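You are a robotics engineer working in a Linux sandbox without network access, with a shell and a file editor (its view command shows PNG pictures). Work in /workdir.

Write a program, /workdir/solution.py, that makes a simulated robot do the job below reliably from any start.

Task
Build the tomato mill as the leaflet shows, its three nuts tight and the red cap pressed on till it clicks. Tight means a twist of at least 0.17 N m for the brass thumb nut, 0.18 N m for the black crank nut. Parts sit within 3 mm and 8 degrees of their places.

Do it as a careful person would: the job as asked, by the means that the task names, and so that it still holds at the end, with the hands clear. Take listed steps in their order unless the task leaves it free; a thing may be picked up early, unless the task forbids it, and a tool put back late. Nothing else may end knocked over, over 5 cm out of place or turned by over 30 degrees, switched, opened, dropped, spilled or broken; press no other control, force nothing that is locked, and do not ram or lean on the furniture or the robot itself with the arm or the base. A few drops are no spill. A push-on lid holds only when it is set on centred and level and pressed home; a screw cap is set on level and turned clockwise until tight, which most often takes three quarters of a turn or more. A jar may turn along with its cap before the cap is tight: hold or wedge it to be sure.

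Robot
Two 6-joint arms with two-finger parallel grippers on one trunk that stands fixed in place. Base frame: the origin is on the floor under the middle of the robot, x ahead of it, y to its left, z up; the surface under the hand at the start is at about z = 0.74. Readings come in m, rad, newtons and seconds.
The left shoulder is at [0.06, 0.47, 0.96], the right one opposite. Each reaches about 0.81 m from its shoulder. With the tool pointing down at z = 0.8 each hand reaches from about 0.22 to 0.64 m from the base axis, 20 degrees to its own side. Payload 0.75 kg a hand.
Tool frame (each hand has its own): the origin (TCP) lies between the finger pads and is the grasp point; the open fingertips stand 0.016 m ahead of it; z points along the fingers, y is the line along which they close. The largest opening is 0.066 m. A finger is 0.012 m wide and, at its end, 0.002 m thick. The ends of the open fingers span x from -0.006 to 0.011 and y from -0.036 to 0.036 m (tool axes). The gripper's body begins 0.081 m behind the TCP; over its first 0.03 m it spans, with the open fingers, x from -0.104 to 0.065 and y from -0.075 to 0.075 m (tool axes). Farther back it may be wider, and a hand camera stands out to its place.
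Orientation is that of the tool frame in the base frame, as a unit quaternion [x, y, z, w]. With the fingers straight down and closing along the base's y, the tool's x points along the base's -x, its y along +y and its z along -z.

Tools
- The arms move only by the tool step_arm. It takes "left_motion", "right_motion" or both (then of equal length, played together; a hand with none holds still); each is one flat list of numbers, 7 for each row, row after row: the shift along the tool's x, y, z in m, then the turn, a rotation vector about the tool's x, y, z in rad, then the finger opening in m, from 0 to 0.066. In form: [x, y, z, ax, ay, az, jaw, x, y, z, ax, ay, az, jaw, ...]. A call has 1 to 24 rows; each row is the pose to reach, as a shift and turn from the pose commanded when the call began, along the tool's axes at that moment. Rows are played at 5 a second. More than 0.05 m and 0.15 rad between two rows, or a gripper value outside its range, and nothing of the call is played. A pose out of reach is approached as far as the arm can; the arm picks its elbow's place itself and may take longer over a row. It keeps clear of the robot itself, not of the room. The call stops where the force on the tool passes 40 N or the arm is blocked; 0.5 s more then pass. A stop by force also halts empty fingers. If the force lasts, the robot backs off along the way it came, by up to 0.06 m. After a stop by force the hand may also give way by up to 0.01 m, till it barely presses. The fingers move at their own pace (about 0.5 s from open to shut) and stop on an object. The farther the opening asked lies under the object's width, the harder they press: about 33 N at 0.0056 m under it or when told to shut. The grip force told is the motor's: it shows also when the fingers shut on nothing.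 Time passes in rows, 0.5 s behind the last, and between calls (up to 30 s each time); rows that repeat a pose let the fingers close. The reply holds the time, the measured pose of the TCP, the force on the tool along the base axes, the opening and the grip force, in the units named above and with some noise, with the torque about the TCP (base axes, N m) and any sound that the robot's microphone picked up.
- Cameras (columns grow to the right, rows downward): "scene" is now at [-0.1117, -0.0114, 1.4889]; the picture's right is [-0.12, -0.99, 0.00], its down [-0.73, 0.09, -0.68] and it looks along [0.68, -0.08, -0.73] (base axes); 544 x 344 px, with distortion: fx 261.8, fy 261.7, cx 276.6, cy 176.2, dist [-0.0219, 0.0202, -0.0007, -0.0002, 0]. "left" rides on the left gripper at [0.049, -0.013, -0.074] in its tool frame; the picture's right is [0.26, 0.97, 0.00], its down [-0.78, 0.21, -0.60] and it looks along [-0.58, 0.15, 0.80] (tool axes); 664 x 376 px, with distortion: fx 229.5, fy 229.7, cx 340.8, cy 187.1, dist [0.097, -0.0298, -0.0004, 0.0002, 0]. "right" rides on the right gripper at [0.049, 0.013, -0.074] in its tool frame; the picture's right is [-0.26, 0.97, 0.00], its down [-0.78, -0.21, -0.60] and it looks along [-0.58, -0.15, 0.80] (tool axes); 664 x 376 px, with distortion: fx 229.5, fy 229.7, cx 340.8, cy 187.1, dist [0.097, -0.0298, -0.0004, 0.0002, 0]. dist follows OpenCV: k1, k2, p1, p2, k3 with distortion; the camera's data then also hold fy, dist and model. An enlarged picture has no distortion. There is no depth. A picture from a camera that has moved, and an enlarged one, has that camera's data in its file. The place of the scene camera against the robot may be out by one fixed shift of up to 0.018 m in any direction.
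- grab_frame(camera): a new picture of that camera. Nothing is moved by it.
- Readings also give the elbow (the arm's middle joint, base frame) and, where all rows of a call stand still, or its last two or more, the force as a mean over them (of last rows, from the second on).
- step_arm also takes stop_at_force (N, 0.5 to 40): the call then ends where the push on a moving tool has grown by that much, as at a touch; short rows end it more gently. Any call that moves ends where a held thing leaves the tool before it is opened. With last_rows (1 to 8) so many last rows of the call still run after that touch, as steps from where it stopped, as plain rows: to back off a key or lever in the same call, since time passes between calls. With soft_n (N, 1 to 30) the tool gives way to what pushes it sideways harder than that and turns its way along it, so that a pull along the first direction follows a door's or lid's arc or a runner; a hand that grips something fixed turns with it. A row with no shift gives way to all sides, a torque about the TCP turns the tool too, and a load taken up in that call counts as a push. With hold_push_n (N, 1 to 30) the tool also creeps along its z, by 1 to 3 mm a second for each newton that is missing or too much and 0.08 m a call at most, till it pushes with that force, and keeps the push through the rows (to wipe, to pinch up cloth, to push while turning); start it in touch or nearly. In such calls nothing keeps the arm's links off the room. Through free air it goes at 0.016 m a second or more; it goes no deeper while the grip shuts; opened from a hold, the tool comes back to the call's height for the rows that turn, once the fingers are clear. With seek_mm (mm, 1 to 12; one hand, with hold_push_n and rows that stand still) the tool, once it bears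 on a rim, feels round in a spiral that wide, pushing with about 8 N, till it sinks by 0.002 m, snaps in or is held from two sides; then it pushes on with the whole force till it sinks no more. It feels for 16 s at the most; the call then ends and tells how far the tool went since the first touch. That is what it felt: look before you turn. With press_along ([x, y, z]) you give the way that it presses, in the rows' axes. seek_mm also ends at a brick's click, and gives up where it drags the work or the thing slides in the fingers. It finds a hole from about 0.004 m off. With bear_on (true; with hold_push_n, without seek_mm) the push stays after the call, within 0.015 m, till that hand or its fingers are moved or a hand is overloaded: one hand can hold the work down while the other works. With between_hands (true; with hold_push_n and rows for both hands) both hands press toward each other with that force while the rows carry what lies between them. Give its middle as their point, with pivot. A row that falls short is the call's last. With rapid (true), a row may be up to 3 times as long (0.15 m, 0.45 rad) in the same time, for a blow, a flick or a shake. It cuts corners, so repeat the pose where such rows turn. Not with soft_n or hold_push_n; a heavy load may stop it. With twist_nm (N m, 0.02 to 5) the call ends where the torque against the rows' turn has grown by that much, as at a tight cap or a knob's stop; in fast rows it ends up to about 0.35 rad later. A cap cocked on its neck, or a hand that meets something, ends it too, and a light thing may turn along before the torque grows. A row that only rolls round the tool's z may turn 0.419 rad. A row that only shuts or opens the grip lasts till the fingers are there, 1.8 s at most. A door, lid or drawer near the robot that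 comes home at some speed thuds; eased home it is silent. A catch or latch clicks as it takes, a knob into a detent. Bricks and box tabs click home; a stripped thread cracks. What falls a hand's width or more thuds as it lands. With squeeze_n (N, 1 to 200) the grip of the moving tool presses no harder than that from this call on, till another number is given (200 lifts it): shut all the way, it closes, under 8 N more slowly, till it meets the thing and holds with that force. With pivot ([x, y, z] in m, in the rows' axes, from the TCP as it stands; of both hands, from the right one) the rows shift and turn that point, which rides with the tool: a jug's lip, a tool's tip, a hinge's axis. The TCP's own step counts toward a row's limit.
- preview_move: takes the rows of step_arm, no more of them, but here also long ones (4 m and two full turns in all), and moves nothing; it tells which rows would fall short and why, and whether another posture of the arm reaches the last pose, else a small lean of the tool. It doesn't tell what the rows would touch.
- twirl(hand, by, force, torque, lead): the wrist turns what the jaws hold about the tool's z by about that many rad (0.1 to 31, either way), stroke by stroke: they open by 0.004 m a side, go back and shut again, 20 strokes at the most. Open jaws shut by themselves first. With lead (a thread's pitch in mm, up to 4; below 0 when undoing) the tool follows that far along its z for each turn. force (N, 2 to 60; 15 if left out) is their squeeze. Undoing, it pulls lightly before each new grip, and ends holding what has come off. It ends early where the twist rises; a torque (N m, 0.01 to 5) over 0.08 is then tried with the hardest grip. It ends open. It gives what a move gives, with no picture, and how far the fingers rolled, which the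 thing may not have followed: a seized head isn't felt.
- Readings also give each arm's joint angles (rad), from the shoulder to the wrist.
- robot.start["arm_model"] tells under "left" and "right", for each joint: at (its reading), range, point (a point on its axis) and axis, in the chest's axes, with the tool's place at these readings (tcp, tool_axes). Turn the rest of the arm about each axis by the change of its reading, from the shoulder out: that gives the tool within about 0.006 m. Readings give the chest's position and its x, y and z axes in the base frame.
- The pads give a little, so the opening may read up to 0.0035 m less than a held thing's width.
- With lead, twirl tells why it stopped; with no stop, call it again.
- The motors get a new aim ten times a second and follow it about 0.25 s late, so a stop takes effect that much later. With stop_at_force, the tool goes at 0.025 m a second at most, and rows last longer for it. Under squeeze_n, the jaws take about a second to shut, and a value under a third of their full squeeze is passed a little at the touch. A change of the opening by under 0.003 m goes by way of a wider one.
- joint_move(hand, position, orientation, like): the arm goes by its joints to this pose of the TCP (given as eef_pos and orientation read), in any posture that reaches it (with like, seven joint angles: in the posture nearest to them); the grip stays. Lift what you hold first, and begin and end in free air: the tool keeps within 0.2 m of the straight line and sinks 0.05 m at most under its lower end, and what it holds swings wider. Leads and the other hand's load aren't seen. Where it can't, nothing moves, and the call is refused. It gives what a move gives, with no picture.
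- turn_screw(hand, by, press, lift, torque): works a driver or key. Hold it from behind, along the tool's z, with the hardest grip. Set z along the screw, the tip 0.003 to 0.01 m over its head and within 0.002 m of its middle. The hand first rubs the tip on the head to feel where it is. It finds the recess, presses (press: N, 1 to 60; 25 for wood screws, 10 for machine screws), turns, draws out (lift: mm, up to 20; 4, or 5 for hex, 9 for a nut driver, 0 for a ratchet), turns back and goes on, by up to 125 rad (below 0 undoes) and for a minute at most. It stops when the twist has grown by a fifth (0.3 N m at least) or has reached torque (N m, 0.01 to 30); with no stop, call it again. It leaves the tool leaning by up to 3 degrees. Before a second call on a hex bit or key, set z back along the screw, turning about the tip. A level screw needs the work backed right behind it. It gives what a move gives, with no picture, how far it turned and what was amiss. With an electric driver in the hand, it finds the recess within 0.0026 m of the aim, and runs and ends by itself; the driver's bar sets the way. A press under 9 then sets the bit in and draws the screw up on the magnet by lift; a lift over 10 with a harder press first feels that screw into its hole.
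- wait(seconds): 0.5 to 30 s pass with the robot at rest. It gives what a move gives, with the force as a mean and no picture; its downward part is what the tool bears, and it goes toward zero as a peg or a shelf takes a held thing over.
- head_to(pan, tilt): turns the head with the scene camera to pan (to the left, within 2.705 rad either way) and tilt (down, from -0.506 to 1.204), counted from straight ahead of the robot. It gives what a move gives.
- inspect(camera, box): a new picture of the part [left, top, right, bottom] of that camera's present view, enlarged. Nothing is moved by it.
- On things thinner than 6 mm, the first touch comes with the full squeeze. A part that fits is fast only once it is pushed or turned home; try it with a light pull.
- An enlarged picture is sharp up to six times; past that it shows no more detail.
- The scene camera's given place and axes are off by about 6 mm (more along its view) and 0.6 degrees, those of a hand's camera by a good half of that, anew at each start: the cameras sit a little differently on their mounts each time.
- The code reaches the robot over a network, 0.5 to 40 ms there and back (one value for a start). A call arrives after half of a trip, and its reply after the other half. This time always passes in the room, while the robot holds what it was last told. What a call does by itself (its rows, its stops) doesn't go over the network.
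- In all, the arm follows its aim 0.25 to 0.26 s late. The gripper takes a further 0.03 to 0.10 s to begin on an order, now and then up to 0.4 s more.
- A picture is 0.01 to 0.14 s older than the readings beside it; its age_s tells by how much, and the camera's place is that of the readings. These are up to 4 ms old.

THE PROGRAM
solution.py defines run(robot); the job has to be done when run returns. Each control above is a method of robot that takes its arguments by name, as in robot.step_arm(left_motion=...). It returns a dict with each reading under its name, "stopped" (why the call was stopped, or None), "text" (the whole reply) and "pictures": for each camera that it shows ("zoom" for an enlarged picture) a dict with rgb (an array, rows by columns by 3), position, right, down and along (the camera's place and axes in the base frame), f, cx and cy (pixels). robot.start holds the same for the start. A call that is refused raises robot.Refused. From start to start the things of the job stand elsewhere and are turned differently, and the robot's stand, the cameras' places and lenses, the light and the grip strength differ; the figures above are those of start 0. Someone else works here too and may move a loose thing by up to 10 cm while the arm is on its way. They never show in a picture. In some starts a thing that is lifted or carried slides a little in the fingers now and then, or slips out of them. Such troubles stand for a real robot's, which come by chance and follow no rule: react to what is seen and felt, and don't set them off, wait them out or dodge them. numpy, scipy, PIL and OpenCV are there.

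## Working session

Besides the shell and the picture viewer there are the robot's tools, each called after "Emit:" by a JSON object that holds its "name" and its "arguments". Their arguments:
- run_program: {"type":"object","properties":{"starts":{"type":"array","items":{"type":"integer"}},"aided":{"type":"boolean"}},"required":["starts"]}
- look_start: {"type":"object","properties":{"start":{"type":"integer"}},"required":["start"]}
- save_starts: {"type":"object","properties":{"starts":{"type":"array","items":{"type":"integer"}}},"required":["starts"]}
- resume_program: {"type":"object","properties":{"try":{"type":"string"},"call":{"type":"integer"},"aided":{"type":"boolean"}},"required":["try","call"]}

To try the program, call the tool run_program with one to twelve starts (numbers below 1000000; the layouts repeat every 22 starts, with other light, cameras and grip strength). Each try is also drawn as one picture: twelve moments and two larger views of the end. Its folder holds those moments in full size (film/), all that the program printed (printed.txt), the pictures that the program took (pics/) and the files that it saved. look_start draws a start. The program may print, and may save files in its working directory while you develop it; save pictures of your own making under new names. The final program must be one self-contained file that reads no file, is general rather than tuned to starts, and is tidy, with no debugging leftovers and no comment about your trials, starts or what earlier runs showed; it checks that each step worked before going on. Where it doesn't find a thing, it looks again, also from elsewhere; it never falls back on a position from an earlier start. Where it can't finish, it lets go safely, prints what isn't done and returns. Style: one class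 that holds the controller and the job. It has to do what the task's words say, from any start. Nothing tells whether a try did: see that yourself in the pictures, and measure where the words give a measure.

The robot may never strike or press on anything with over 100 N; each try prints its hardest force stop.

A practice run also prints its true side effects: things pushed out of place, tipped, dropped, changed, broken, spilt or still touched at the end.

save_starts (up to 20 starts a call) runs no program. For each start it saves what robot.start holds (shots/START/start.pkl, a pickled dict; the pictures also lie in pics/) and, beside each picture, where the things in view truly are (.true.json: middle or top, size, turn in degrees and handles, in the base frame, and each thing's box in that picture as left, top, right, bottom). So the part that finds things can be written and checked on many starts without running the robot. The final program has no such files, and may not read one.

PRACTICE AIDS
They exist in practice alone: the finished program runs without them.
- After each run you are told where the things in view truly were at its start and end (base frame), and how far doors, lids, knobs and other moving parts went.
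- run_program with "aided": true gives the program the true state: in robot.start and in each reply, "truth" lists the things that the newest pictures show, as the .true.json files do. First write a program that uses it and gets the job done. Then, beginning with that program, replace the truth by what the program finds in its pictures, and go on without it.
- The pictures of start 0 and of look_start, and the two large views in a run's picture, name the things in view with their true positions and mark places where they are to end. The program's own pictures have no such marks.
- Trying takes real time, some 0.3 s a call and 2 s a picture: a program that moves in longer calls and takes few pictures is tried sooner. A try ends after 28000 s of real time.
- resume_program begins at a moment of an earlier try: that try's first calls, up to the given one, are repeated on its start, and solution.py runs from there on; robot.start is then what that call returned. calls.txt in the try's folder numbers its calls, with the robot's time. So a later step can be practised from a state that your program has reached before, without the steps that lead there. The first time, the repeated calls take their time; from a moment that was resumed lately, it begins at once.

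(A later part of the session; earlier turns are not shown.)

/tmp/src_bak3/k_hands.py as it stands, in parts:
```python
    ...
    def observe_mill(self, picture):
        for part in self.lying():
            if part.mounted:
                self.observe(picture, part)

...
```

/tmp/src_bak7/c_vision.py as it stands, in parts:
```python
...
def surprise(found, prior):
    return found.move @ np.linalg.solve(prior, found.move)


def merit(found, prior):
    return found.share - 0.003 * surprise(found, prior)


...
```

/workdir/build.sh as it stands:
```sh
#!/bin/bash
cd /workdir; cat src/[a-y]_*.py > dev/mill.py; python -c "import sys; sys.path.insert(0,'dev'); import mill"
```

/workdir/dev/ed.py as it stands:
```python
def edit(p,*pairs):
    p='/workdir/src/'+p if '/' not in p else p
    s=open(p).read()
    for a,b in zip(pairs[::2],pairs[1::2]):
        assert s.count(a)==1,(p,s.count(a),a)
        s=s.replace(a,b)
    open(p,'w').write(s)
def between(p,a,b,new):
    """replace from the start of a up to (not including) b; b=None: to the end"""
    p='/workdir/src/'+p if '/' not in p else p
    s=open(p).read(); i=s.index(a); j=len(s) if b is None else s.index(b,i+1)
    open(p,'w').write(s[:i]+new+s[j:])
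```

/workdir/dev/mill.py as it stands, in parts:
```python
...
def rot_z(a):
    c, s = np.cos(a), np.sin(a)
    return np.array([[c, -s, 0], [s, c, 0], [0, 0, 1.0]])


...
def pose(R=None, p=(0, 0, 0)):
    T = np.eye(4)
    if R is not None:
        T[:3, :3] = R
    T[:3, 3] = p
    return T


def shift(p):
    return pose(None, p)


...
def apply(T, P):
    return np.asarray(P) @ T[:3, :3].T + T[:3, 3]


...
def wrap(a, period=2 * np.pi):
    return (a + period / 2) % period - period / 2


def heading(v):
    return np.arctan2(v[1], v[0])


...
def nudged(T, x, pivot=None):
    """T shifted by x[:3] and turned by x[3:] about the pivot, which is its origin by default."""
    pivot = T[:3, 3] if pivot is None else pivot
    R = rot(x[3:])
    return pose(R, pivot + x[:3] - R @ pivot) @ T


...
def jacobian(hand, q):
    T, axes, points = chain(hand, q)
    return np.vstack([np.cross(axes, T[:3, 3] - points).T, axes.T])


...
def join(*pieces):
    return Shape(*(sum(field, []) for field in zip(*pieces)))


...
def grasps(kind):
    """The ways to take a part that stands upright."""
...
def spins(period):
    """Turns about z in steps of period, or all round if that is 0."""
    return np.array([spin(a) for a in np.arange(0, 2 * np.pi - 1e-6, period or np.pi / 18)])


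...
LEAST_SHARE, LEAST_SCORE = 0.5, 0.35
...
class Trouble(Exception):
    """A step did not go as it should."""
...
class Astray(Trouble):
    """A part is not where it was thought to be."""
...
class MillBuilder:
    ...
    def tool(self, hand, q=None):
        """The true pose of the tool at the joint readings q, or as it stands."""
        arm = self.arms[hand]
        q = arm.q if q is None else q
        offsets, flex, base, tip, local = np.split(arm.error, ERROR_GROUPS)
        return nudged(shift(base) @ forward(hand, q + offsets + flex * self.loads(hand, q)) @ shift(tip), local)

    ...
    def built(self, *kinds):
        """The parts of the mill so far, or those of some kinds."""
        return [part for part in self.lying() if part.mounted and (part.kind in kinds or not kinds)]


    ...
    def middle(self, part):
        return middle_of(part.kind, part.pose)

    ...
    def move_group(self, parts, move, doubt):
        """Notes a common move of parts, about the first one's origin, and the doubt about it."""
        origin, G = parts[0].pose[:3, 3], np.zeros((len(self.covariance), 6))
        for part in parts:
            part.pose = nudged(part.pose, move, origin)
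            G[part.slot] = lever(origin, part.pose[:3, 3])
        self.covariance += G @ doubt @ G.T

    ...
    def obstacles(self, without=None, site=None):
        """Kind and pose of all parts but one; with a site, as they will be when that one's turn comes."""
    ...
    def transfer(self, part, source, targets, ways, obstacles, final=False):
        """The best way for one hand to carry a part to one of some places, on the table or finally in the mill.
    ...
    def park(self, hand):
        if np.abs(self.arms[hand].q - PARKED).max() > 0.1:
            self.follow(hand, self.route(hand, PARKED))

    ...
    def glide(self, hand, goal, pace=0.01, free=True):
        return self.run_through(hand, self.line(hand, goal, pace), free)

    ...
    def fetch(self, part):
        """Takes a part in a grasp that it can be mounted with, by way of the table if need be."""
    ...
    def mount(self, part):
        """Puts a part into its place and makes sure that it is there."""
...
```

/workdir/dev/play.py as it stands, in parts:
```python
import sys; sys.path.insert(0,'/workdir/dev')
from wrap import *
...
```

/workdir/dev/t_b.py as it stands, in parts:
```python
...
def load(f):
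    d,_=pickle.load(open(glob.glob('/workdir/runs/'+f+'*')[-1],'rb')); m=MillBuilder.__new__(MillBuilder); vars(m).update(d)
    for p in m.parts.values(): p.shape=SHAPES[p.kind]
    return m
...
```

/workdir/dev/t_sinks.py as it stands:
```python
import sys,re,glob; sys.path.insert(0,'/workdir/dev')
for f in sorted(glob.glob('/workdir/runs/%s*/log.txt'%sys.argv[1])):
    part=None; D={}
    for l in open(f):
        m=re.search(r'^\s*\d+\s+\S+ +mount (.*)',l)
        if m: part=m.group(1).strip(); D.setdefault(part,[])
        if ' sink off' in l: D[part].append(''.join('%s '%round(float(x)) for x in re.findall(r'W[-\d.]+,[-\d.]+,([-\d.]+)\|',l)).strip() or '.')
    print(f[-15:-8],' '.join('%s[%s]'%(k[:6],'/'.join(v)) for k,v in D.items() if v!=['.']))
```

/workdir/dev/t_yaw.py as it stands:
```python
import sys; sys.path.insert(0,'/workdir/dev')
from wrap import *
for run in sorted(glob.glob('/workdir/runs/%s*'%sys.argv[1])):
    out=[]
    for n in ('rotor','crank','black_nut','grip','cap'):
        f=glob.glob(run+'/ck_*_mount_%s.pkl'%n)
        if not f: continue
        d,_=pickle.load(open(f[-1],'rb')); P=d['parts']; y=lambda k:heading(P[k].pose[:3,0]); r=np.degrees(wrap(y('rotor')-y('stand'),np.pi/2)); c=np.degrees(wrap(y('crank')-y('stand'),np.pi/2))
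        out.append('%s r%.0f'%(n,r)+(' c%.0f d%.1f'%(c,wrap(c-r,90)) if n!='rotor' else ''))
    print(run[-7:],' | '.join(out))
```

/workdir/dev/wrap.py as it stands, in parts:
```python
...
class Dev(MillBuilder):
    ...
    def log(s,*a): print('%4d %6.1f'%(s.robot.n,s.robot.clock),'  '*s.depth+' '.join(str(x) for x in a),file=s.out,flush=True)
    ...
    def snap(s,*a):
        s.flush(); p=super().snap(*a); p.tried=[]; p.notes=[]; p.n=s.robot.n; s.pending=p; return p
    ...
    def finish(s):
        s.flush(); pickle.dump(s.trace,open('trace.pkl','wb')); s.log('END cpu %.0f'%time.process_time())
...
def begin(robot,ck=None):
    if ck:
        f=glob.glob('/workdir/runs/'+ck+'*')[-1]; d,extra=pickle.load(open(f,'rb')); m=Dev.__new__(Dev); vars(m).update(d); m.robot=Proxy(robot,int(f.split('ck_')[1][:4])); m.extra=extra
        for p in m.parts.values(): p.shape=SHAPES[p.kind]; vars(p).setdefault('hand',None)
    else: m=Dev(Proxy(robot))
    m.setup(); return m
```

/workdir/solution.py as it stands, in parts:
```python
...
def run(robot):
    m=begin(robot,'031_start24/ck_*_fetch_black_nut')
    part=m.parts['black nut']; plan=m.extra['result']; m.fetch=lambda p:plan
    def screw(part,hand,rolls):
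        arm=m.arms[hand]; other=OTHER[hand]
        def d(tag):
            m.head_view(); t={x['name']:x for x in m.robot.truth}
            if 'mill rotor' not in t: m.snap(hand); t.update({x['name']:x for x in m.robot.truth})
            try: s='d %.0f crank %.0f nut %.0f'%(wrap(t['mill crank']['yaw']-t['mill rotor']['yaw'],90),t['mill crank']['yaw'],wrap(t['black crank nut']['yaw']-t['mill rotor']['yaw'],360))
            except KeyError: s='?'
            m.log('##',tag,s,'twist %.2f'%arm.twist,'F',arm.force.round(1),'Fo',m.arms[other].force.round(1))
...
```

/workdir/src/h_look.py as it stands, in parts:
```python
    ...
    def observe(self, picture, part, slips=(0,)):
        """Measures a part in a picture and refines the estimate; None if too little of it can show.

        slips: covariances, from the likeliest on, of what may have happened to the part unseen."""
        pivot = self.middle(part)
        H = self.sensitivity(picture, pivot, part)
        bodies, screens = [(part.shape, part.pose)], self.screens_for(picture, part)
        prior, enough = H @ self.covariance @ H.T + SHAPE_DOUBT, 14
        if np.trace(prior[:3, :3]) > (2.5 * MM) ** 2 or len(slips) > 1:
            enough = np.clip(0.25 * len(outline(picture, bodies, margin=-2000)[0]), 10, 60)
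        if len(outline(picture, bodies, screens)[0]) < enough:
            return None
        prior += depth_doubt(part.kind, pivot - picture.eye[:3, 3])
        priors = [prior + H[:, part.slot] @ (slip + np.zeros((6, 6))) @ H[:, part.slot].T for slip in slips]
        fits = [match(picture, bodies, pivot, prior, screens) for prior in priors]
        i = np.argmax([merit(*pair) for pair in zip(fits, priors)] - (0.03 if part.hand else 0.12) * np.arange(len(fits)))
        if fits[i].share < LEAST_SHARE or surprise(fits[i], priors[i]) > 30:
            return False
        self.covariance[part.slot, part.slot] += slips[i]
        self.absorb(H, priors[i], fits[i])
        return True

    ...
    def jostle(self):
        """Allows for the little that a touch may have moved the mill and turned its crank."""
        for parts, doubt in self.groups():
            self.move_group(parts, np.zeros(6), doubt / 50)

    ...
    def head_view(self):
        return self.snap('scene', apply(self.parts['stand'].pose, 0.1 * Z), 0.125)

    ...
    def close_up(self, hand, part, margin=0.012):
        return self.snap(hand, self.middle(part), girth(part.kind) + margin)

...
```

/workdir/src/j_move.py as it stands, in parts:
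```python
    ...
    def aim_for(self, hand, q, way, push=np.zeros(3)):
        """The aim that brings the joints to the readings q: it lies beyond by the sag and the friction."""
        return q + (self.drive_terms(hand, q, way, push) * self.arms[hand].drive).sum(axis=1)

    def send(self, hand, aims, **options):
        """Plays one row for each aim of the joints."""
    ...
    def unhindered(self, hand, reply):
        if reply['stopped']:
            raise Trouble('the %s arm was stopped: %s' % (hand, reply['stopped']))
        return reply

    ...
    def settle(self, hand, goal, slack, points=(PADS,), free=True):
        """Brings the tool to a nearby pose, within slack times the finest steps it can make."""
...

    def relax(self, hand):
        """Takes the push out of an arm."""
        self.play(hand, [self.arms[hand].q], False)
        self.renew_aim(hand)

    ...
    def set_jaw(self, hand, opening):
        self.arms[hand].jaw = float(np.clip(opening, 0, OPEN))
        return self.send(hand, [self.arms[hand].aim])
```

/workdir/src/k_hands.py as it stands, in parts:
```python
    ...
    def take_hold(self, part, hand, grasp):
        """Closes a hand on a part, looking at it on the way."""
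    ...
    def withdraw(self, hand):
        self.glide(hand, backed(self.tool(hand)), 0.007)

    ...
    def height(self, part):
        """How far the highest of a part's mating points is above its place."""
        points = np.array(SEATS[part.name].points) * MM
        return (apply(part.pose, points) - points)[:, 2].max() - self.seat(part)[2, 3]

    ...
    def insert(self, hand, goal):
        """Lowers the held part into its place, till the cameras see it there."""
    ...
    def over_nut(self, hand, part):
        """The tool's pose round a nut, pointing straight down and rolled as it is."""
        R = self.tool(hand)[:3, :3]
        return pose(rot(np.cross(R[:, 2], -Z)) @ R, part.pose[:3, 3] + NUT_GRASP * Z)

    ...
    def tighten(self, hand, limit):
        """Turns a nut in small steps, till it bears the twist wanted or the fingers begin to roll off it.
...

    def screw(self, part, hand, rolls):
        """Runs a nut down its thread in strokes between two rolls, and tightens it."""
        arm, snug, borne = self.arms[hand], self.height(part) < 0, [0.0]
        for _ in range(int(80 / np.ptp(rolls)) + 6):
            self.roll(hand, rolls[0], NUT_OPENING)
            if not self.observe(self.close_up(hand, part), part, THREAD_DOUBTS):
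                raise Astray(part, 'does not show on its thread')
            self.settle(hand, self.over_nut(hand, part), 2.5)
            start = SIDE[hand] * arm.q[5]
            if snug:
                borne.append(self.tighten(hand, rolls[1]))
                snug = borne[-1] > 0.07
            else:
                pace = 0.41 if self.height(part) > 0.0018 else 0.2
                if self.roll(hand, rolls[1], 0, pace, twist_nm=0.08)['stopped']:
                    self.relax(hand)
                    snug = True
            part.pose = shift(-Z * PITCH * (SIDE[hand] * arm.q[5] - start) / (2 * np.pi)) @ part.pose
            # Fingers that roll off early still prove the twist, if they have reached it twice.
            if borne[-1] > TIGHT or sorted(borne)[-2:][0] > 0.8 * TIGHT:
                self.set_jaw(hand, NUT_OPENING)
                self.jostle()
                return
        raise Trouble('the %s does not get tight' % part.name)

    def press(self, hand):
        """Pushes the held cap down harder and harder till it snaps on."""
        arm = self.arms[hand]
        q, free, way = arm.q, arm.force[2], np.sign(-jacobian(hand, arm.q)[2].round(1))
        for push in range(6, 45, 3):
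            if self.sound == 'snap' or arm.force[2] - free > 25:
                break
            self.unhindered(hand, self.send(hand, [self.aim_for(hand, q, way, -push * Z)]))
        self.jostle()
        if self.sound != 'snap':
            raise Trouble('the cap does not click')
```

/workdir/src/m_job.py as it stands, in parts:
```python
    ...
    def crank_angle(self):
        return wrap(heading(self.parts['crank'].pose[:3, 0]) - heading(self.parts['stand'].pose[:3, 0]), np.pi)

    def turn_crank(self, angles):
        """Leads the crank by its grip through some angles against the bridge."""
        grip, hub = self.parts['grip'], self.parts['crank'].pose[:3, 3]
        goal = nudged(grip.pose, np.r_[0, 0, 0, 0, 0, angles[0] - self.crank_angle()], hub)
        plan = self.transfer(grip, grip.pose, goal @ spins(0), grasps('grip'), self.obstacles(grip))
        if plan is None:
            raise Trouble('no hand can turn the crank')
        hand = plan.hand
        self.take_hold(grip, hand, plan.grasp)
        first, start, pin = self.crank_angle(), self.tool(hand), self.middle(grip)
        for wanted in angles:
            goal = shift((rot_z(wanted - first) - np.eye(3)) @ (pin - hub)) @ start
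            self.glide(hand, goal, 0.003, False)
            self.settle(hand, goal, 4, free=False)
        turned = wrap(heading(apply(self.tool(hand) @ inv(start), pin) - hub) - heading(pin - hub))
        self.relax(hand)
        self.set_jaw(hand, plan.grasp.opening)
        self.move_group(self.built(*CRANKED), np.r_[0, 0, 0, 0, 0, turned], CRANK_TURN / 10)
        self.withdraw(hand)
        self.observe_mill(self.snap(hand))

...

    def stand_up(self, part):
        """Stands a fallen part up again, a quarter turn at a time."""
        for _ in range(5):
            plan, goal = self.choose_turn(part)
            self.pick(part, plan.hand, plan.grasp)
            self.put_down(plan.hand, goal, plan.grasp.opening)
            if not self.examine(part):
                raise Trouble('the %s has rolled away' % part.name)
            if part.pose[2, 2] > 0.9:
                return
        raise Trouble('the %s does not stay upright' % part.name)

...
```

```bash
cd /workdir && cat > /tmp/e1.py <<'EOF'
import sys; sys.path.insert(0,'/workdir/dev')
from ed import *
between('k_hands.py','    def screw(self','    def press(self','''    def still_rotor(self, hand):
        """Leads the rotor by the black nut to the middle of its play in the crank, and presses it down to stay there."""
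        roll = SIDE[hand] * self.arms[hand].aim[5]
        self.roll(hand, roll - 2.5 * CRANK_PLAY, 0, 0.2)
        self.roll(hand, roll - 1.9 * CRANK_PLAY, 0)
        self.push_down(hand, self.arms[hand].q, 18)

    def screw(self, part, hand, rolls):
        """Runs a nut down its thread in strokes between two rolls, and tightens it."""
        arm, snug, borne = self.arms[hand], self.height(part) < 0, [0.0]
        for _ in range(int(80 / np.ptp(rolls)) + 8):
            stilled = part.kind == 'black' and not snug and self.height(part) < 3.5 * MM
            self.roll(hand, rolls[0] + 2.5 * CRANK_PLAY * stilled, NUT_OPENING)
            if not self.observe(self.close_up(hand, part), part, THREAD_DOUBTS):
                raise Astray(part, 'does not show on its thread')
            self.settle(hand, self.over_nut(hand, part), 2.5)
            start = SIDE[hand] * arm.q[5]
            if snug:
                borne.append(self.tighten(hand, rolls[1]))
                snug = borne[-1] > 0.07
            else:
                if stilled:
                    self.still_rotor(hand)
                pace = 0.41 if self.height(part) > 1.8 * MM else 0.2
                snug = bool(self.roll(hand, rolls[1], 0, pace, twist_nm=0.08)['stopped'])
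                if snug or stilled:
                    self.relax(hand)
            part.pose = shift(-Z * PITCH * (SIDE[hand] * arm.q[5] - start) / (2 * np.pi)) @ part.pose
            # Fingers that roll off early still prove the twist, if they have reached it twice.
            if borne[-1] > TIGHT or sorted(borne)[-2:][0] > np.interp(len(borne), (4, 9), (0.21, 0.185)):
                self.set_jaw(hand, NUT_OPENING)
                self.jostle()
                return
        raise Trouble('the %s does not get tight' % part.name)

''')
edit('k_hands.py','''        q, free, way = arm.q, arm.force[2], np.sign(-jacobian(hand, arm.q)[2].round(1))
''','''        q, free = arm.q, arm.force[2]
''','''            self.unhindered(hand, self.send(hand, [self.aim_for(hand, q, way, -push * Z)]))
''','''            self.push_down(hand, q, push)
''')
edit('j_move.py','''    def relax(self, hand):''','''    def push_down(self, hand, q, push):
        """Aims so that the tool, held up at the joint readings q, presses down with about this force."""
        way = np.sign(-jacobian(hand, q)[2].round(1))
        self.unhindered(hand, self.send(hand, [self.aim_for(hand, q, way, -push * Z)]))

    def relax(self, hand):''')
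edit('h_look.py','''        i = np.argmax([merit(*pair) for pair in zip(fits, priors)] - (0.03 if part.hand else 0.12) * np.arange(len(fits)))
        if fits[i].share < LEAST_SHARE or surprise(fits[i], priors[i]) > 30:
            return False
''','''        merits = {i: merit(found, priors[i]) - (0.03 if part.hand else 0.12) * i for i, found in enumerate(fits)}
        i = max(merits, key=lambda i: merits[i] - 0.12 * (surprise(fits[i], priors[i]) > 30))
        if fits[i].share < LEAST_SHARE or surprise(fits[i], priors[i]) > 30:
            return False
''')
EOF
python /tmp/e1.py && grep -n "def merit" -A8 src/c_vision.py && grep -n "def surprise" -A6 src/c_vision.py; grep -n "NO " runs/031_start17/log.txt | grep '\*' | cut -c1-220
```

```text
145:def merit(found, prior):
146-    return found.share - 0.003 * surprise(found, prior)
147-
148-
149-def match(picture, bodies, pivot, prior, screens=(), count=3):
150-    """Like fit, but first searches the picture as far as the prior allows."""
151-    uv, depth = project(picture, pivot)
152-    gain = np.c_[np.eye(2), -(uv - picture.centre) / picture.f] @ picture.eye[:3, :3].T * picture.f / max(depth, 0.02)
153-    blur = gain @ prior[:3, :3] @ gain.T + np.eye(2)
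141:def surprise(found, prior):
142-    return found.move @ np.linalg.solve(prior, found.move)
143-
144-
145-def merit(found, prior):
146-    return found.share - 0.003 * surprise(found, prior)
147-
62: 203  305.5       see l NO bowl*1 0.10/286 -1.8 -1 3 -0.1 -0.1 -2.4
207: 470  630.6     see r bridge*0 0.96/137 0.1 0 0.3 1.4 0.3 -0.3; hopper 0.96/131 ; sieve 1.00/25 0.3 0.2 2.8 0 -0 -0; NO rotor 0.39/33 
325: 677  949.3     see r brass*0 0.88/183 -0.6 -0.7 -1.1 0.4 -0.3 -0.1; stand 1.00/24 ; NO hopper 0.47/64 ; bridge 0.99/76 
410: 822 1181.8     see r black*0 0.85/193 -0.3 -0.1 -0.5 -0.5 -0.8 -0; hopper 0.95/103 ; rotor 0.87/61 -0.6 0.3 -0.5 0 0 -0.8; NO bridge 0.93/242 1.4 0 3.3 0 -1 0.2; crank 0.94/218 0.9 -0.5 1.5 -0 -0.1 0
428: 848 1229.7     see r NO black*1 0.82/225 -2.3 0.7 -0.2 -0.4 -2.1 0.1
```

```bash
cd /workdir && cat > /tmp/e1.py <<'EOF'
import sys; sys.path.insert(0,'/workdir/dev')
from ed import *
between('h_look.py','        merits = {i:','        self.covariance[part.slot, part.slot] += slips[i]','''        likely = [i for i, found in enumerate(fits) if surprise(found, priors[i]) < 30]
        i = max(likely, key=lambda i: merit(fits[i], priors[i]) - (0.03 if part.hand else 0.12) * i, default=None)
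        if i is None or fits[i].share < LEAST_SHARE:
            return False
''')
EOF
python /tmp/e1.py && ./build.sh && python dev/smoke.py 028_start38 2>&1 | tail -5
cat > dev/play2.py <<'EOF'
import sys; sys.path.insert(0,'/workdir/dev')
from wrap import *
def run(robot):
    m=begin(robot,'031_start24/ck_*_fetch_black_nut')
    part=m.parts['black nut']; plan=m.extra['result']; fetch=m.fetch; m.fetch=lambda p:plan if p is part else fetch(p)
    def d(tag):
        m.head_view(); t={x['name']:x for x in m.robot.truth}
        if 'mill rotor' not in t: m.snap(part.fitter); t.update({x['name']:x for x in m.robot.truth})
        try: s='d %.0f crank %.0f nut %.0f z %.1f'%(wrap(t['mill crank']['yaw']-t['mill rotor']['yaw'],90),t['mill crank']['yaw'],wrap(t['black crank nut']['yaw']-t['mill rotor']['yaw'],360),m.height(part)*1000)
        except KeyError: s='?'
        m.log('##',tag,s,'F',m.arms[part.fitter].force.round(1))
    roll,still,tighten=m.roll,m.still_rotor,m.tighten
    def roll2(hand,to,jaw,*a,**k):
        r=roll(hand,to,jaw,*a,**k)
        if jaw==0 and getattr(m,'tight',None) is None and m.height(part)<0.004: d('roll to %.2f %s'%(to,bool(r['stopped'])))
        return r
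    def tighten2(*a):
        r=tighten(*a); d('tight %.2f'%r); return r
    m.roll,m.tighten=roll2,tighten2
    try: m.mount(part); d('mounted')
    except Exception as e: m.log(traceback.format_exc()); print(repr(e))
    m.finish(); print(''.join(l.split('##')[1] for l in open('log.txt') if '##' in l))
EOF
cp dev/play2.py solution.py
```

```text
[] 628 950.4000000000559 19.068404197
```

Emit:
{"name": "resume_program", "arguments": {"try": "031_start24", "call": 779, "aided": true}}

```text
start 24: the program ran to its end; ended at 1371 s after 168 calls; force stops 0; side effects: none; picture: runs/033_start24/film.png
truly, at the start (base frame, m): tomato mill stand middle [0.456, -0.065, 0.819], turned 93.0 degrees; sauce bowl middle [0.356, 0.148, 0.766], turned -85.0 degrees; mill hopper middle [0.392, -0.422, 0.773], turned -92.0 degrees; sieve disc middle [0.439, 0.391, 0.75], turned -43.0 degrees; mill rotor middle [0.485, 0.138, 0.786], turned -2.0 degrees; mill bridge middle [0.29, -0.119, 0.745], turned -94.0 degrees; mill crank middle [0.599, -0.132, 0.767], turned -47.0 degrees; wooden grip middle [0.659, 0.222, 0.758], turned -171.0 degrees; brass thumb nut middle [0.344, 0.01, 0.746], turned 158.0 degrees; brass thumb nut middle [0.582, -0.057, 0.746], turned 125.0 degrees; black crank nut middle [0.618, -0.366, 0.747], turned 16.0 degrees
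truly, at the end (base frame, m): tomato mill stand middle [0.373, -0.048, 0.819], turned 84.0 degrees; sauce bowl middle [0.374, -0.049, 0.78], turned -128.0 degrees; mill hopper middle [0.374, -0.047, 0.845], turned 84.0 degrees; sieve disc middle [0.373, -0.047, 0.825], turned -19.0 degrees; mill rotor middle [0.374, -0.046, 0.865], turned -95.0 degrees; mill bridge middle [0.373, -0.047, 0.883], turned -96.0 degrees; mill crank middle [0.378, -0.017, 0.918], turned 82.0 degrees; brass thumb nut middle [0.383, 0.046, 0.894], turned -100.0 degrees; brass thumb nut middle [0.363, -0.141, 0.894], turned -66.0 degrees; black crank nut middle [0.374, -0.046, 0.907], turned 122.0 degrees; tomato mill leaflet middle [0.763, -0.112, 0.873], turned -88.0 degrees
AttributeError("Can't get local object 'run.<locals>.<lambda>'")
 roll to -2.70 False d -9 crank 83 nut 150 z 3.4 F [ 1.   2.8 -0.6]
 roll to -2.60 False d -5 crank 83 nut 150 z 3.4 F [-0.6 -1.6 -0.8]
 roll to 2.70 False d -4 crank 83 nut -152 z 3.4 F [ 0.9 -0.1 11.1]
 roll to -2.70 False d -10 crank 83 nut -135 z 2.3 F [ 0.  -0.4 -0.7]
 roll to -2.61 False d -4 crank 84 nut -135 z 2.3 F [3.5 4.7 0.7]
 roll to 2.70 False d -2 crank 83 nut -76 z 2.3 F [ 0.2 -0.7 10.8]
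 roll to -2.69 False d -9 crank 83 nut -61 z 1.2 F [3.1 4.7 1.6]
 roll to -2.59 False d -5 crank 83 nut -61 z 1.2 F [0.8 0.8 1.3]
 roll to 2.70 False d -4 crank 83 nut -4 z 1.2 F [ 1.1  1.6 13.1]
 roll to -2.70 False d -10 crank 83 nut 13 z 0.4 F [-2.1 -1.6 -0.9]
 roll to -2.60 False d -5 crank 83 nut 14 z 0.4 F [ 1.9  2.6 -0.8]
 roll to 2.70 False d 0 crank 83 nut 73 z 0.4 F [ 0.3  0.6 11.6]
 roll to -2.69 False d -9 crank 84 nut 87 z -0.6 F [3.2 4.  1.8]
 roll to -2.60 False d -4 crank 84 nut 87 z -0.6 F [2.8 4.1 3.1]
 roll to 2.70 True d -4 crank 83 nut -71 z -0.6 F [-0.7  0.   1.7]
 tight 0.20 d -3 crank 82 nut -121 z -1.1 F [ 2.3  4.5 -0.7]
 tight 0.26 d -4 crank 81 nut -143 z -1.4 F [3.  5.5 1.7]
```

```bash
cd /workdir && cat > /tmp/e1.py <<'EOF'
import sys; sys.path.insert(0,'/workdir/dev')
from ed import *
edit('k_hands.py','roll - 1.9 * CRANK_PLAY','roll - 1.7 * CRANK_PLAY',"self.height(part) < 3.5 * MM","self.height(part) < 3 * MM")
between('m_job.py','    def turn_crank(self','    def stand_up(self','''    def turn_crank(self, by):
        """Turns the crank a little by its grip."""
        grip, hub = self.parts['grip'], self.parts['crank'].pose[:3, 3]
        goal = nudged(grip.pose, np.r_[0, 0, 0, 0, 0, by], hub)
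        plan = self.transfer(grip, grip.pose, goal @ spins(0), grasps('grip'), self.obstacles(grip))
        if plan is None:
            raise Trouble('no hand can turn the crank')
        hand = plan.hand
        self.take_hold(grip, hand, plan.grasp)
        start, pin, hub = self.tool(hand), self.middle(grip), self.parts['crank'].pose[:3, 3]
        goal = shift((rot_z(np.clip(-self.crank_angle(), -0.4, 0.4)) - np.eye(3)) @ (pin - hub)) @ start
        self.glide(hand, goal, 0.003, False)
        self.settle(hand, goal, 4, free=False)
        turned = wrap(heading(apply(self.tool(hand) @ inv(start), pin) - hub) - heading(pin - hub))
        self.relax(hand)
        self.set_jaw(hand, plan.grasp.opening)
        self.move_group(self.built(*CRANKED), np.r_[0, 0, 0, 0, 0, turned], CRANK_TURN / 10)
        self.withdraw(hand)
        self.observe_mill(self.snap(hand))

    def align_crank(self):
        """Sees to it that the crank lies along the bridge."""
        for tries in range(5):
            for hand in SIDE:
                self.park(hand)
            self.observe_mill(self.head_view())
            if abs(self.crank_angle()) < 0.05 + 0.01 * tries:
                return self.undone.remove('last turn of the crank')
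            self.turn_crank(np.clip(-self.crank_angle(), -0.4, 0.4))
        raise Trouble('the crank does not come to lie along the bridge')

''')
EOF
python /tmp/e1.py; python dev/t_sinks.py 031; python dev/t_yaw.py 031; grep -n "mount rotor" -A60 runs/031_start35/log.txt | grep -v " see " | cut -c1-900 | head -60
```

```text
start17 bridge[12 13 12/13 13 8]
start19 cap[1]
start24 rotor[16 5] black [6]
start25 bowl[././.] first [6] black [10 10 10/.]
start26 bowl[./.] bridge[11 10 9 9 9/13 13 12/12 1] first [6] crank[3]
start29 bowl[./.] first [6] crank[./4 3 3]
start30 first [6]
start31 bridge[13 13 13/11]
start32 bridge[]
start33 bowl[./4 4 4] bridge[10 6 5 6 6/.] grip[33 6]
start35 bowl[./.] hopper[19] bridge[13 13 13/12 12 12/13 12 12/13 13 13/13 13 13/13 13 12/13 13 13/13 12 12/12 12 11/17 17 16/13 12]
start36 bowl[./.] bridge[11 11 2] first [6]
start17 rotor r-2 | crank r-2 c-1 d0.7 | black_nut r-18 c-10 d8.2 | grip r-19 c-10 d9.1 | cap r-17 c-9 d7.9
start19 rotor r-1 | crank r-2 c-1 d1.0 | black_nut r-18 c-8 d10.1 | grip r-17 c-9 d7.8 | cap r-17 c-11 d6.7
start24 rotor r1 | crank r2 c1 d-1.0 | black_nut r-10 c-1 d8.6 | grip r-11 c-2 d9.6 | cap r-11 c-1 d9.4
start25 rotor r-1 | crank r-1 c-1 d0.2 | black_nut r-16 c-9 d7.9 | grip r-16 c-8 d7.5 | cap r-15 c-8 d6.7
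start26 rotor r0 | crank r1 c1 d-0.5 | black_nut r-12 c-4 d8.4 | grip r-16 c-4 d12.2 | cap r-13 c-5 d8.6
start29 rotor r-2 | crank r-1 c-1 d0.2 | black_nut r-12 c-3 d9.2 | grip r-12 c-2 d9.7 | cap r-12 c-2 d9.2
start30 rotor r-1 | crank r0 c0 d-0.1 | black_nut r-10 c1 d10.6 | grip r-11 c-1 d10.5 | cap r-12 c-1 d11.4
start31 rotor r-0 | crank r1 c-0 d-1.8 | black_nut r-15 c-7 d7.6 | grip r-15 c-7 d7.7 | cap r-15 c-8 d7.3
start32 rotor r-1
start33 rotor r-1 | crank r-1 c-0 d0.6 | black_nut r-10 c-1 d9.1 | grip r-12 c-3 d9.0 | cap r-13 c-4 d8.8
start35 rotor r-1 | crank r-2 c-2 d-0.2 | black_nut r-14 c-5 d8.7 | grip r-12 c-5 d7.6 | cap r-12 c-5 d7.7
start36 rotor r-0 | crank r-0 c-0 d0.2 | black_nut r-11 c-2 d8.9 | grip r-10 c-1 d8.4 | cap r-10 c-2 d8.2
152: 409  532.1 mount rotor
153- 409  532.1   fetch rotor
154- 409  532.1     pick rotor left G(tilt 0.60)
158- 419  547.5       settle 1 [ 0.4  0.5 -0.8 -0.2 -0.1  0.3]
159- 421  550.6       settle 1 [-0.   0.  -0.1 -0.2  0.1 -0.1]
161- 424  554.1   -> T(1.2 left G(tilt 0.60))
162- 424  554.1   approach left [0. 0. 0.]
168- 434  567.5     seen off [-1.9  2.  81.2] tilt 0.6 yaw -0.8 F [0.2 0.  0.3] w 10.0
169- 434  567.5   -> .
170- 434  567.5   insert left .
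173- 437  573.5     seen off [ 1.   0.7 20.6] tilt 0.8 yaw 0.9 F [ 0.8 -1.6  0.2] w 10.0
174- 438  577.2     settle 1 [-0.2  0.6 -0.8  0.3 -0.3 -0.2]
175- 459  598.5     sink off [-0.   1.4 19.9] tilt 0.5 yaw 0.1 F [0.5 0.6 0.4] w 10.0 :: v-1.3,1.7,16.9|-1 -0.6,0.3,17.5|0 -0.6,1.1,17.1|-1 0.9,-0.6,18.3|-0 -0.3,0.5,17.5|-1 v0.7,0.6,17.1|-1 0.4,0.2,16.3|-1 v-0.3,0.4,15.6|0 v-0.6,0.3,13.2|-1 v-0.2,0.2,13.2|0 v-0.2,-0.0,12.4|0 v0.5,-1.4,11.9|0 v0.8,-0.5,8.3|-0 v0.4,0.6,4.9|1 v0.3,0.0,2.3|1 v0.4,-0.2,-0.8|1 v0.7,-0.6,-0.9|4 v1.4,-1.1,-0.7|4 v1.2,-1.2,-0.8|8 :: off [ 1.2 -1.2 -0.8] tilt 0.7 yaw -0.2 F [-2.1  2.3  7.5] w 10.0
178- 461  598.5     seen off [ 3.2 -4.9 -1. ] tilt 4.4 yaw -1.4 F [-2.1  2.3  7.5] w 10.0
180- 468  606.2   SITS rotor off [ 0.4 -0.4 -0.5] tilt 0.4 yaw -1.2
181- 468  606.2 mount bridge
182- 468  606.2   fetch bridge
183- 468  606.2     pick bridge right G(tilt 0.15)
187- 478  622.5       settle 1 [-1.1 -0.3 -0.6  0.3  0.   0.3]
188- 480  625.6       settle 1 [-0.2  0.   0.8 -0.1 -0.2  0.1]
190- 483  629.1   -> T(0.5 right G(tilt 0.15))
191- 483  629.1   approach right [0. 0. 0.]
198- 495  644.8     seen off [-2.6  2.8 51.4] tilt 0.6 yaw 0.8 F [-0.7 -1.6 -1.1] w 23.3
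199- 495  644.8   -> .
200- 495  644.8   insert right .
204- 499  650.5     seen off [ 0.7  0.1 23.9] tilt 0.2 yaw 0.0 F [-0.9 -1.2 -1.2] w 23.3
205- 500  654.6     settle 1 [-0.4  0.4  0.2  0.2  0.2 -0.1]
206- 520  685.2     sink off [-0.3 -0.6 23.6] tilt 0.4 yaw 0.2 F [-1.9 -2.4 -1. ] w 23.3 :: v-1.0,-0.7,22.0|-1 0.3,-0.2,22.0|-2 v-0.3,-0.4,20.7|-1 v0.6,0.2,20.6|-2 0.0,0.7,20.3|-2 -0.6,0.7,20.1|-2 0.5,0.1,19.7|-1 0.1,-0.2,19.7|-1 v0.3,-0.1,19.6|-2 v0.6,0.5,19.4|0 v0.5,0.4,17.9|-0 v0.2,0.1,14.6|-0 v0.7,0.8,13.0|2 v0.7,0.8,12.9|8 W0.6,0.2,12.9|4 W1.4,0.2,12.7|5 W0.0,-1.1,12.8|1 v1.0,0.7,12.6|5 :: off [ 1.   0.7 12.6] tilt 0.7 yaw 0.5 F [ 0.1 -0.2  4.9] w 23.3
210- 523  685.2     seen off [ 0.5  0.6 12.9] tilt 1.2 yaw 0.4 F [ 0.1 -0.2  4.9] w 23.3
211- 533  705.8     sink off [ 0.4  0.6 13.8] tilt 1.2 yaw 0.7 F [2.4 2.  0.4] w 23.3 :: v0.5,0.5,12.7|2 v0.4,0.6,12.8|3 v0.5,0.7,12.4|6 W-0.0,0.7,12.5|1 v0.1,1.0,12.4|5 W0.1,-0.5,12.2|4 v0.0,-0.2,12.2|4 W0.5,-0.4,11.6|6 :: off [ 0.5 -0.4 11.6] tilt 1.5 yaw 0.2 F [-0.7 -0.3  5.9] w 23.3
```

```bash
cd /workdir && sed -n 211,300p runs/031_start35/log.txt | grep -v " see " | cut -c1-420 | head -50; cat > dev/t_cen.py <<'EOF'
import sys,glob,pickle; sys.path.insert(0,'/workdir/dev')
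from wrap import *
for f in sorted(glob.glob('/workdir/runs/%s_start*/ck_*mount_rotor*'%sys.argv[1])):
    d,_=pickle.load(open(f,'rb')); P=d['parts']; S=P['stand'].pose
    print(f.split('/')[3],*['%s %s'%(n,((P[n].pose-S)[:2,3]*1000).round(1)) for n in('hopper','sieve','rotor')],'top',((apply(P['rotor'].pose,0.07*Z)-apply(S,0.149*Z))[:2]*1000).round(1))
EOF
python dev/t_cen.py 031; sed -n 60,175p src/b_shapes.py | grep -n -i -A12 "rotor\|sieve\|bridge" | head -70
```

```text
 533  705.8     sink off [ 0.4  0.6 13.8] tilt 1.2 yaw 0.7 F [2.4 2.  0.4] w 23.3 :: v0.5,0.5,12.7|2 v0.4,0.6,12.8|3 v0.5,0.7,12.4|6 W-0.0,0.7,12.5|1 v0.1,1.0,12.4|5 W0.1,-0.5,12.2|4 v0.0,-0.2,12.2|4 W0.5,-0.4,11.6|6 :: off [ 0.5 -0.4 11.6] tilt 1.5 yaw 0.2 F [-0.7 -0.3  5.9] w 23.3
 536  705.8     seen off [ 1.1 -0.7 13. ] tilt 3.0 yaw 0.1 F [-0.7 -0.3  5.9] w 23.3
 543  713.7     seen off [ 0.2  0.3 26. ] tilt 0.3 yaw -0.1 F [ 4.1  7.7 -0.9] w 23.3
 543  713.7     settle 0 [ 0.2  0.3 -0.5  0.  -0.3 -0.1]
 563  748.2     sink off [ 0.1  0.1 23.2] tilt 0.2 yaw -0.3 F [-0.3 -0.3  0.4] w 23.3 :: v-0.2,-1.1,22.9|-1 -0.5,-1.1,20.5|-2 -0.3,-1.3,20.7|-2 0.4,0.4,20.9|-0 v-0.2,-1.1,20.4|-0 0.3,1.4,20.4|0 0.4,0.9,20.0|-0 v-0.2,-0.4,19.2|-2 v-0.1,-0.1,19.2|-0 v0.3,0.5,19.2|0 v0.8,1.1,18.0|0 v0.6,0.6,16.3|0 v0.5,0.6,13.0|0 v0.8,1.2,13.0|9 W1.6,0.2,12.9|4 v0.7,0.5,13.2|6 W0.4,0.3,12.3|6 W0.7,0.9,12.0|9 :: off [ 0.7  0.9 12. ] tilt
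 566  748.2     seen off [ 0.5  0.5 13.1] tilt 2.3 yaw 0.6 F [1.1 0.9 8.8] w 23.3
 573  755.8     seen off [ 0.4  0.2 26.5] tilt 0.3 yaw -0.3 F [ 1.8  2.7 -2.8] w 23.3
 573  755.8     settle 0 [ 0.4  0.2 -0.  -0.3  0.2 -0.3]
 590  784.9     sink off [-1.  -1.  23.8] tilt 1.0 yaw -0.1 F [-1.1 -1.7 -0.3] w 23.3 :: v-0.0,0.3,21.7|0 v-0.2,-0.1,20.8|0 v0.2,0.9,20.6|0 0.3,0.1,19.8|-2 v0.5,0.3,19.7|1 0.3,0.3,19.5|0 v0.2,0.5,17.8|0 v0.1,0.5,17.4|0 v0.4,0.7,16.7|0 v0.2,0.6,14.2|0 v0.1,1.0,13.3|3 v0.2,1.0,13.3|6 W0.6,0.7,13.2|8 W0.4,0.7,13.0|6 W0.4,0.4,12.9|5 :: off [ 0.4  0.4 12.9] tilt 1.5 yaw 0.7 F [1.6 1.  4.6] w 23.3
 593  784.9     seen off [ 0.4  0.5 13.2] tilt 1.9 yaw 0.8 F [1.6 1.  4.6] w 23.3
 602  804.5     sink off [ 0.7  0.8 13.3] tilt 1.7 yaw 0.9 F [ 0.9  1.1 -1.4] w 23.3 :: v0.7,0.8,13.3|-1 v0.8,0.9,13.2|3 W0.7,0.8,13.1|3 W0.6,0.8,13.2|1 v0.6,0.8,13.2|1 v0.8,1.1,13.1|6 W0.3,0.4,12.8|5 :: off [ 0.3  0.4 12.8] tilt 1.8 yaw 0.4 F [0.4 2.1 4.9] w 23.3
 605  804.5     seen off [ 0.3  0.4 13. ] tilt 2.0 yaw 0.3 F [0.4 2.1 4.9] w 23.3
 612  811.6     seen off [-0.   0.9 27.5] tilt 0.5 yaw 0.4 F [ 3.9  7.9 -1.6] w 23.3
 613  815.5     settle 1 [ 0.5 -0.6  1.9 -0.3 -0.5 -0.1]
 633  845.6     sink off [-1.1 -0.1 26.5] tilt 0.4 yaw 0.3 F [-2.1 -3.8 -1.6] w 23.3 :: v0.4,0.3,24.4|-1 v-0.7,0.0,23.8|-2 v-1.0,-0.1,22.2|-1 -0.3,0.2,22.5|-0 v0.1,-0.2,20.1|0 v0.7,0.3,20.0|0 0.7,0.3,19.9|-0 0.6,0.3,19.8|-1 0.4,0.2,19.7|-0 v-0.5,-0.6,17.8|-2 v-0.2,-0.1,17.7|0 v0.5,0.9,17.7|0 v0.4,1.2,16.0|0 v0.2,1.0,14.2|0 v0.5,1.0,12.8|9 W0.7,0.7,12.6|4 W0.4,0.8,12.6|6 W0.3,0.3,12.5|4 :: off [ 0.3  0.3 12.5] tilt 1.
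 636  845.6     seen off [ 0.3  0.3 13.2] tilt 1.8 yaw 0.4 F [-0.7 -3.1  4.1] w 23.3
 644  864.6     sink off [ 0.2  0.1 13.4] tilt 1.8 yaw 0.6 F [-0.8 -1.8 -2.3] w 23.3 :: v0.6,0.8,13.5|-1 v0.7,0.8,13.2|2 v0.7,0.8,13.1|4 W0.3,-0.3,13.2|5 W0.5,1.0,13.2|4 W0.2,0.7,13.2|4 :: off [ 0.2  0.7 13.2] tilt 1.6 yaw 0.5 F [1.6 1.3 4.1] w 23.3
 647  864.6     seen off [ 0.2  0.7 13.2] tilt 1.7 yaw 0.4 F [1.6 1.3 4.1] w 23.3
 650  870.1     TROUBLE Trouble the bridge does not go into its place
 650  870.1 back_off left
 653  872.3 back_off right
 658  881.9   put_down right [ 572.8 -450.7  739.9] 0.0353
 668  898.5 mount bridge
 668  898.5   fetch bridge
 668  898.5     pick bridge right G(tilt 0.30)
 676  905.8       settle 1 [ 0.1  0.2  0.4  0.3 -0.7  0.1]
 677  907.7       settle 0 [-0.3  0.1 -0.4 -0.  -0.1 -0.1]
 680  911.2   -> T(1.1 right G(tilt 0.30))
 680  911.2   approach right [-0. -0.  0.]
 692  926.7     seen off [-2.3  2.3 49.1] tilt 5.2 yaw 0.2 F [-2.8 -3.4 -1.6] w 23.3
 692  926.7   -> .
 692  926.7   insert right .
 696  932.4     seen off [-0.   0.3 25.4] tilt 0.2 yaw 0.1 F [-1.5 -2.6 -0.1] w 23.3
 696  932.4     settle 0 [-0.   0.3 -1.1  0.2 -0.1  0.1]
 715  963.8     sink off [ 0.5 -0.4 21.2] tilt 0.3 yaw 0.1 F [-1.6 -3.3 -1.4] w 23.3 :: 0.2,-0.6,21.3|-1 -0.3,-0.1,21.2|-1 v0.5,-0.5,20.0|-0 0.6,-0.5,20.0|-1 1.0,-0.1,20.1|-2 0.1,-0.6,20.0|-1 v0.4,-0.1,19.5|-2 v0.3,-0.3,18.0|-1 v0.9,0.8,17.9|0 v1.1,1.2,16.9|0 v1.2,1.2,16.1|-0 v1.4,1.4,14.5|1 v1.5,1.4,12.8|8 W0.5,0.4,13.0|2 v1.3,1.5,12.6|6 W1.5,-0.0,12.1|5 W1.2,1.0,11.6|7 :: off [ 1.2  1.  11.6] tilt 0.6 yaw 0.4 F [2.
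 718  963.8     seen off [ 1.   0.6 12.9] tilt 2.6 yaw 0.6 F [2.7 2.6 7.2] w 23.3
 725  971.6     seen off [ 1.6  0.7 27.7] tilt 0.1 yaw -0.2 F [ 3.1  4.5 -0.9] w 23.3
 726  975.9     settle 1 [-0.5  0.1  0.4 -0.1  0.5 -0. ]
 744 1002.5     sink off [-0.7 -0.4 25. ] tilt 0.7 yaw 0.1 F [-0.8 -1.4  0.3] w 23.3 :: v-0.1,0.1,23.7|-0 v0.4,-0.0,22.3|0 v-0.1,-1.2,19.5|-2 0.8,0.2,19.4|0 0.8,0.0,19.3|-0 0.7,0.0,19.1|-0 0.6,0.0,19.0|-1 v0.8,0.2,18.9|1 v1.0,0.6,18.0|0 v1.0,0.5,16.2|0 v0.9,0.9,15.1|1 v0.9,0.8,12.9|4 v1.0,1.0,12.7|10 W0.7,1.0,12.3|6 W0.9,0.5,11.9|5 W0.9,0.6,11.4|5 :: off [ 0.9  0.6 11.4] tilt 0.6 yaw 0.3 F [-0.2  0.9  4.6] w 23.3
031_start17 hopper [0.5 0.8] sieve [0.7 0.4] rotor [ 1.1 -1. ] top [ 1.  -0.9]
031_start19 hopper [0.  1.6] sieve [-0.4  2.3] rotor [-0.2  2.6] top [-0.1  2.5]
031_start24 hopper [0.8 0.6] sieve [ 1.1 -0.4] rotor [ 1.6 -0.6] top [ 1.4 -0.5]
031_start25 hopper [0.3 0.9] sieve [0.6 1.2] rotor [1.3 0.5] top [1.5 0.4]
031_start26 hopper [0.8 0.1] sieve [ 1.2 -0.8] rotor [ 2.  -1.6] top [ 1.9 -1.6]
031_start29 hopper [0.8 0.2] sieve [ 1.5 -0.1] rotor [ 1.3 -0.5] top [ 0.9 -0.5]
031_start30 hopper [0.2 0.8] sieve [0.3 1. ] rotor [1.1 0.4] top [1.3 0.1]
031_start31 hopper [-0.5  0.6] sieve [-0.1 -0.1] rotor [0.6 1. ] top [1.1 0.8]
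031_start32 hopper [0.4 0.6] sieve [ 0.6 -0.4] rotor [ 0.9 -1.3] top [ 0.5 -1.1]
031_start33 hopper [0.7 0.6] sieve [ 1.2 -0.1] rotor [ 1.7 -0.8] top [ 1.7 -1. ]
031_start35 hopper [0.9 0.6] sieve [1.3 0.8] rotor [1.7 0.4] top [1.5 0.7]
031_start36 hopper [0.8 0.5] sieve [ 1.3 -0.6] rotor [ 1.7 -0.8] top [ 2.  -0.9]
36:    'sieve': lathe([(46.9, 0), (46.9, 2.3), (8, 2.3), (8, 20), (3.6, 20), (0, 20)], rims=(1, 2, 3, 4), flanks=(2,)),
37:    'rotor': join(lathe([(0, 19), (12.6, 19), (12.6, 24), (5.4, 24), (5.4, 71.9), (0, 71.9)], 0, (2, 4), (1, 3)),
38-                  prism(oblong(-3.4, 3.4, 3.4), 71.9, 79.8, uprights=True),
39-                  lathe([(3, 79.8), (3, 91), (2, 92), (0, 92)], rims=(2,), flanks=(0,)),
40-                  *(blade(k * np.pi / 2) for k in range(4))),
41:    'bridge': join(prism(oblong(-105.7, 105.7, 11.9), 0, 9.2, foot=True, uprights=True),
42-                   circle(5.9, 9.5), circle(3.4, 9.5, STUD), circle(3.4, 9.5, -STUD)),
43-    'crank': join(prism(rounded(-11.5, 67.8, 10, 7.6), 0, 8.8, foot=True),
44-                  curve(at_height(oblong(-3.8, 3.8, 3.8), 8.8), True),
45-                  lathe([(4.43, 8.8), (4.43, 45.6), (3.1, 45.6), (3.1, 53.9), (2.1, 54.9), (0, 54.9)],
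46-                        PIN, (0, 1, 4), (0, 2))),
47-    'grip': lathe([(0, 0), (9.95, 0), (12.4, 9), (12.7, 18), (12.4, 27), (9.95, 36), (5.85, 36), (0, 36)],
48-                  rims=(1, 5, 6), flanks=(1, 2, 3, 4)),
49-    'brass': nut(12.6, 11.7, 13),
50-    'black': nut(14.0, 13.35, 14),
51-    'cap': lathe([(0, 0), (3.7, 0), (8.67, 0), (8.67, 12.85), (8, 14), (0, 14)], rims=(1, 2, 3), flanks=(2,)),
52-}
53-
```

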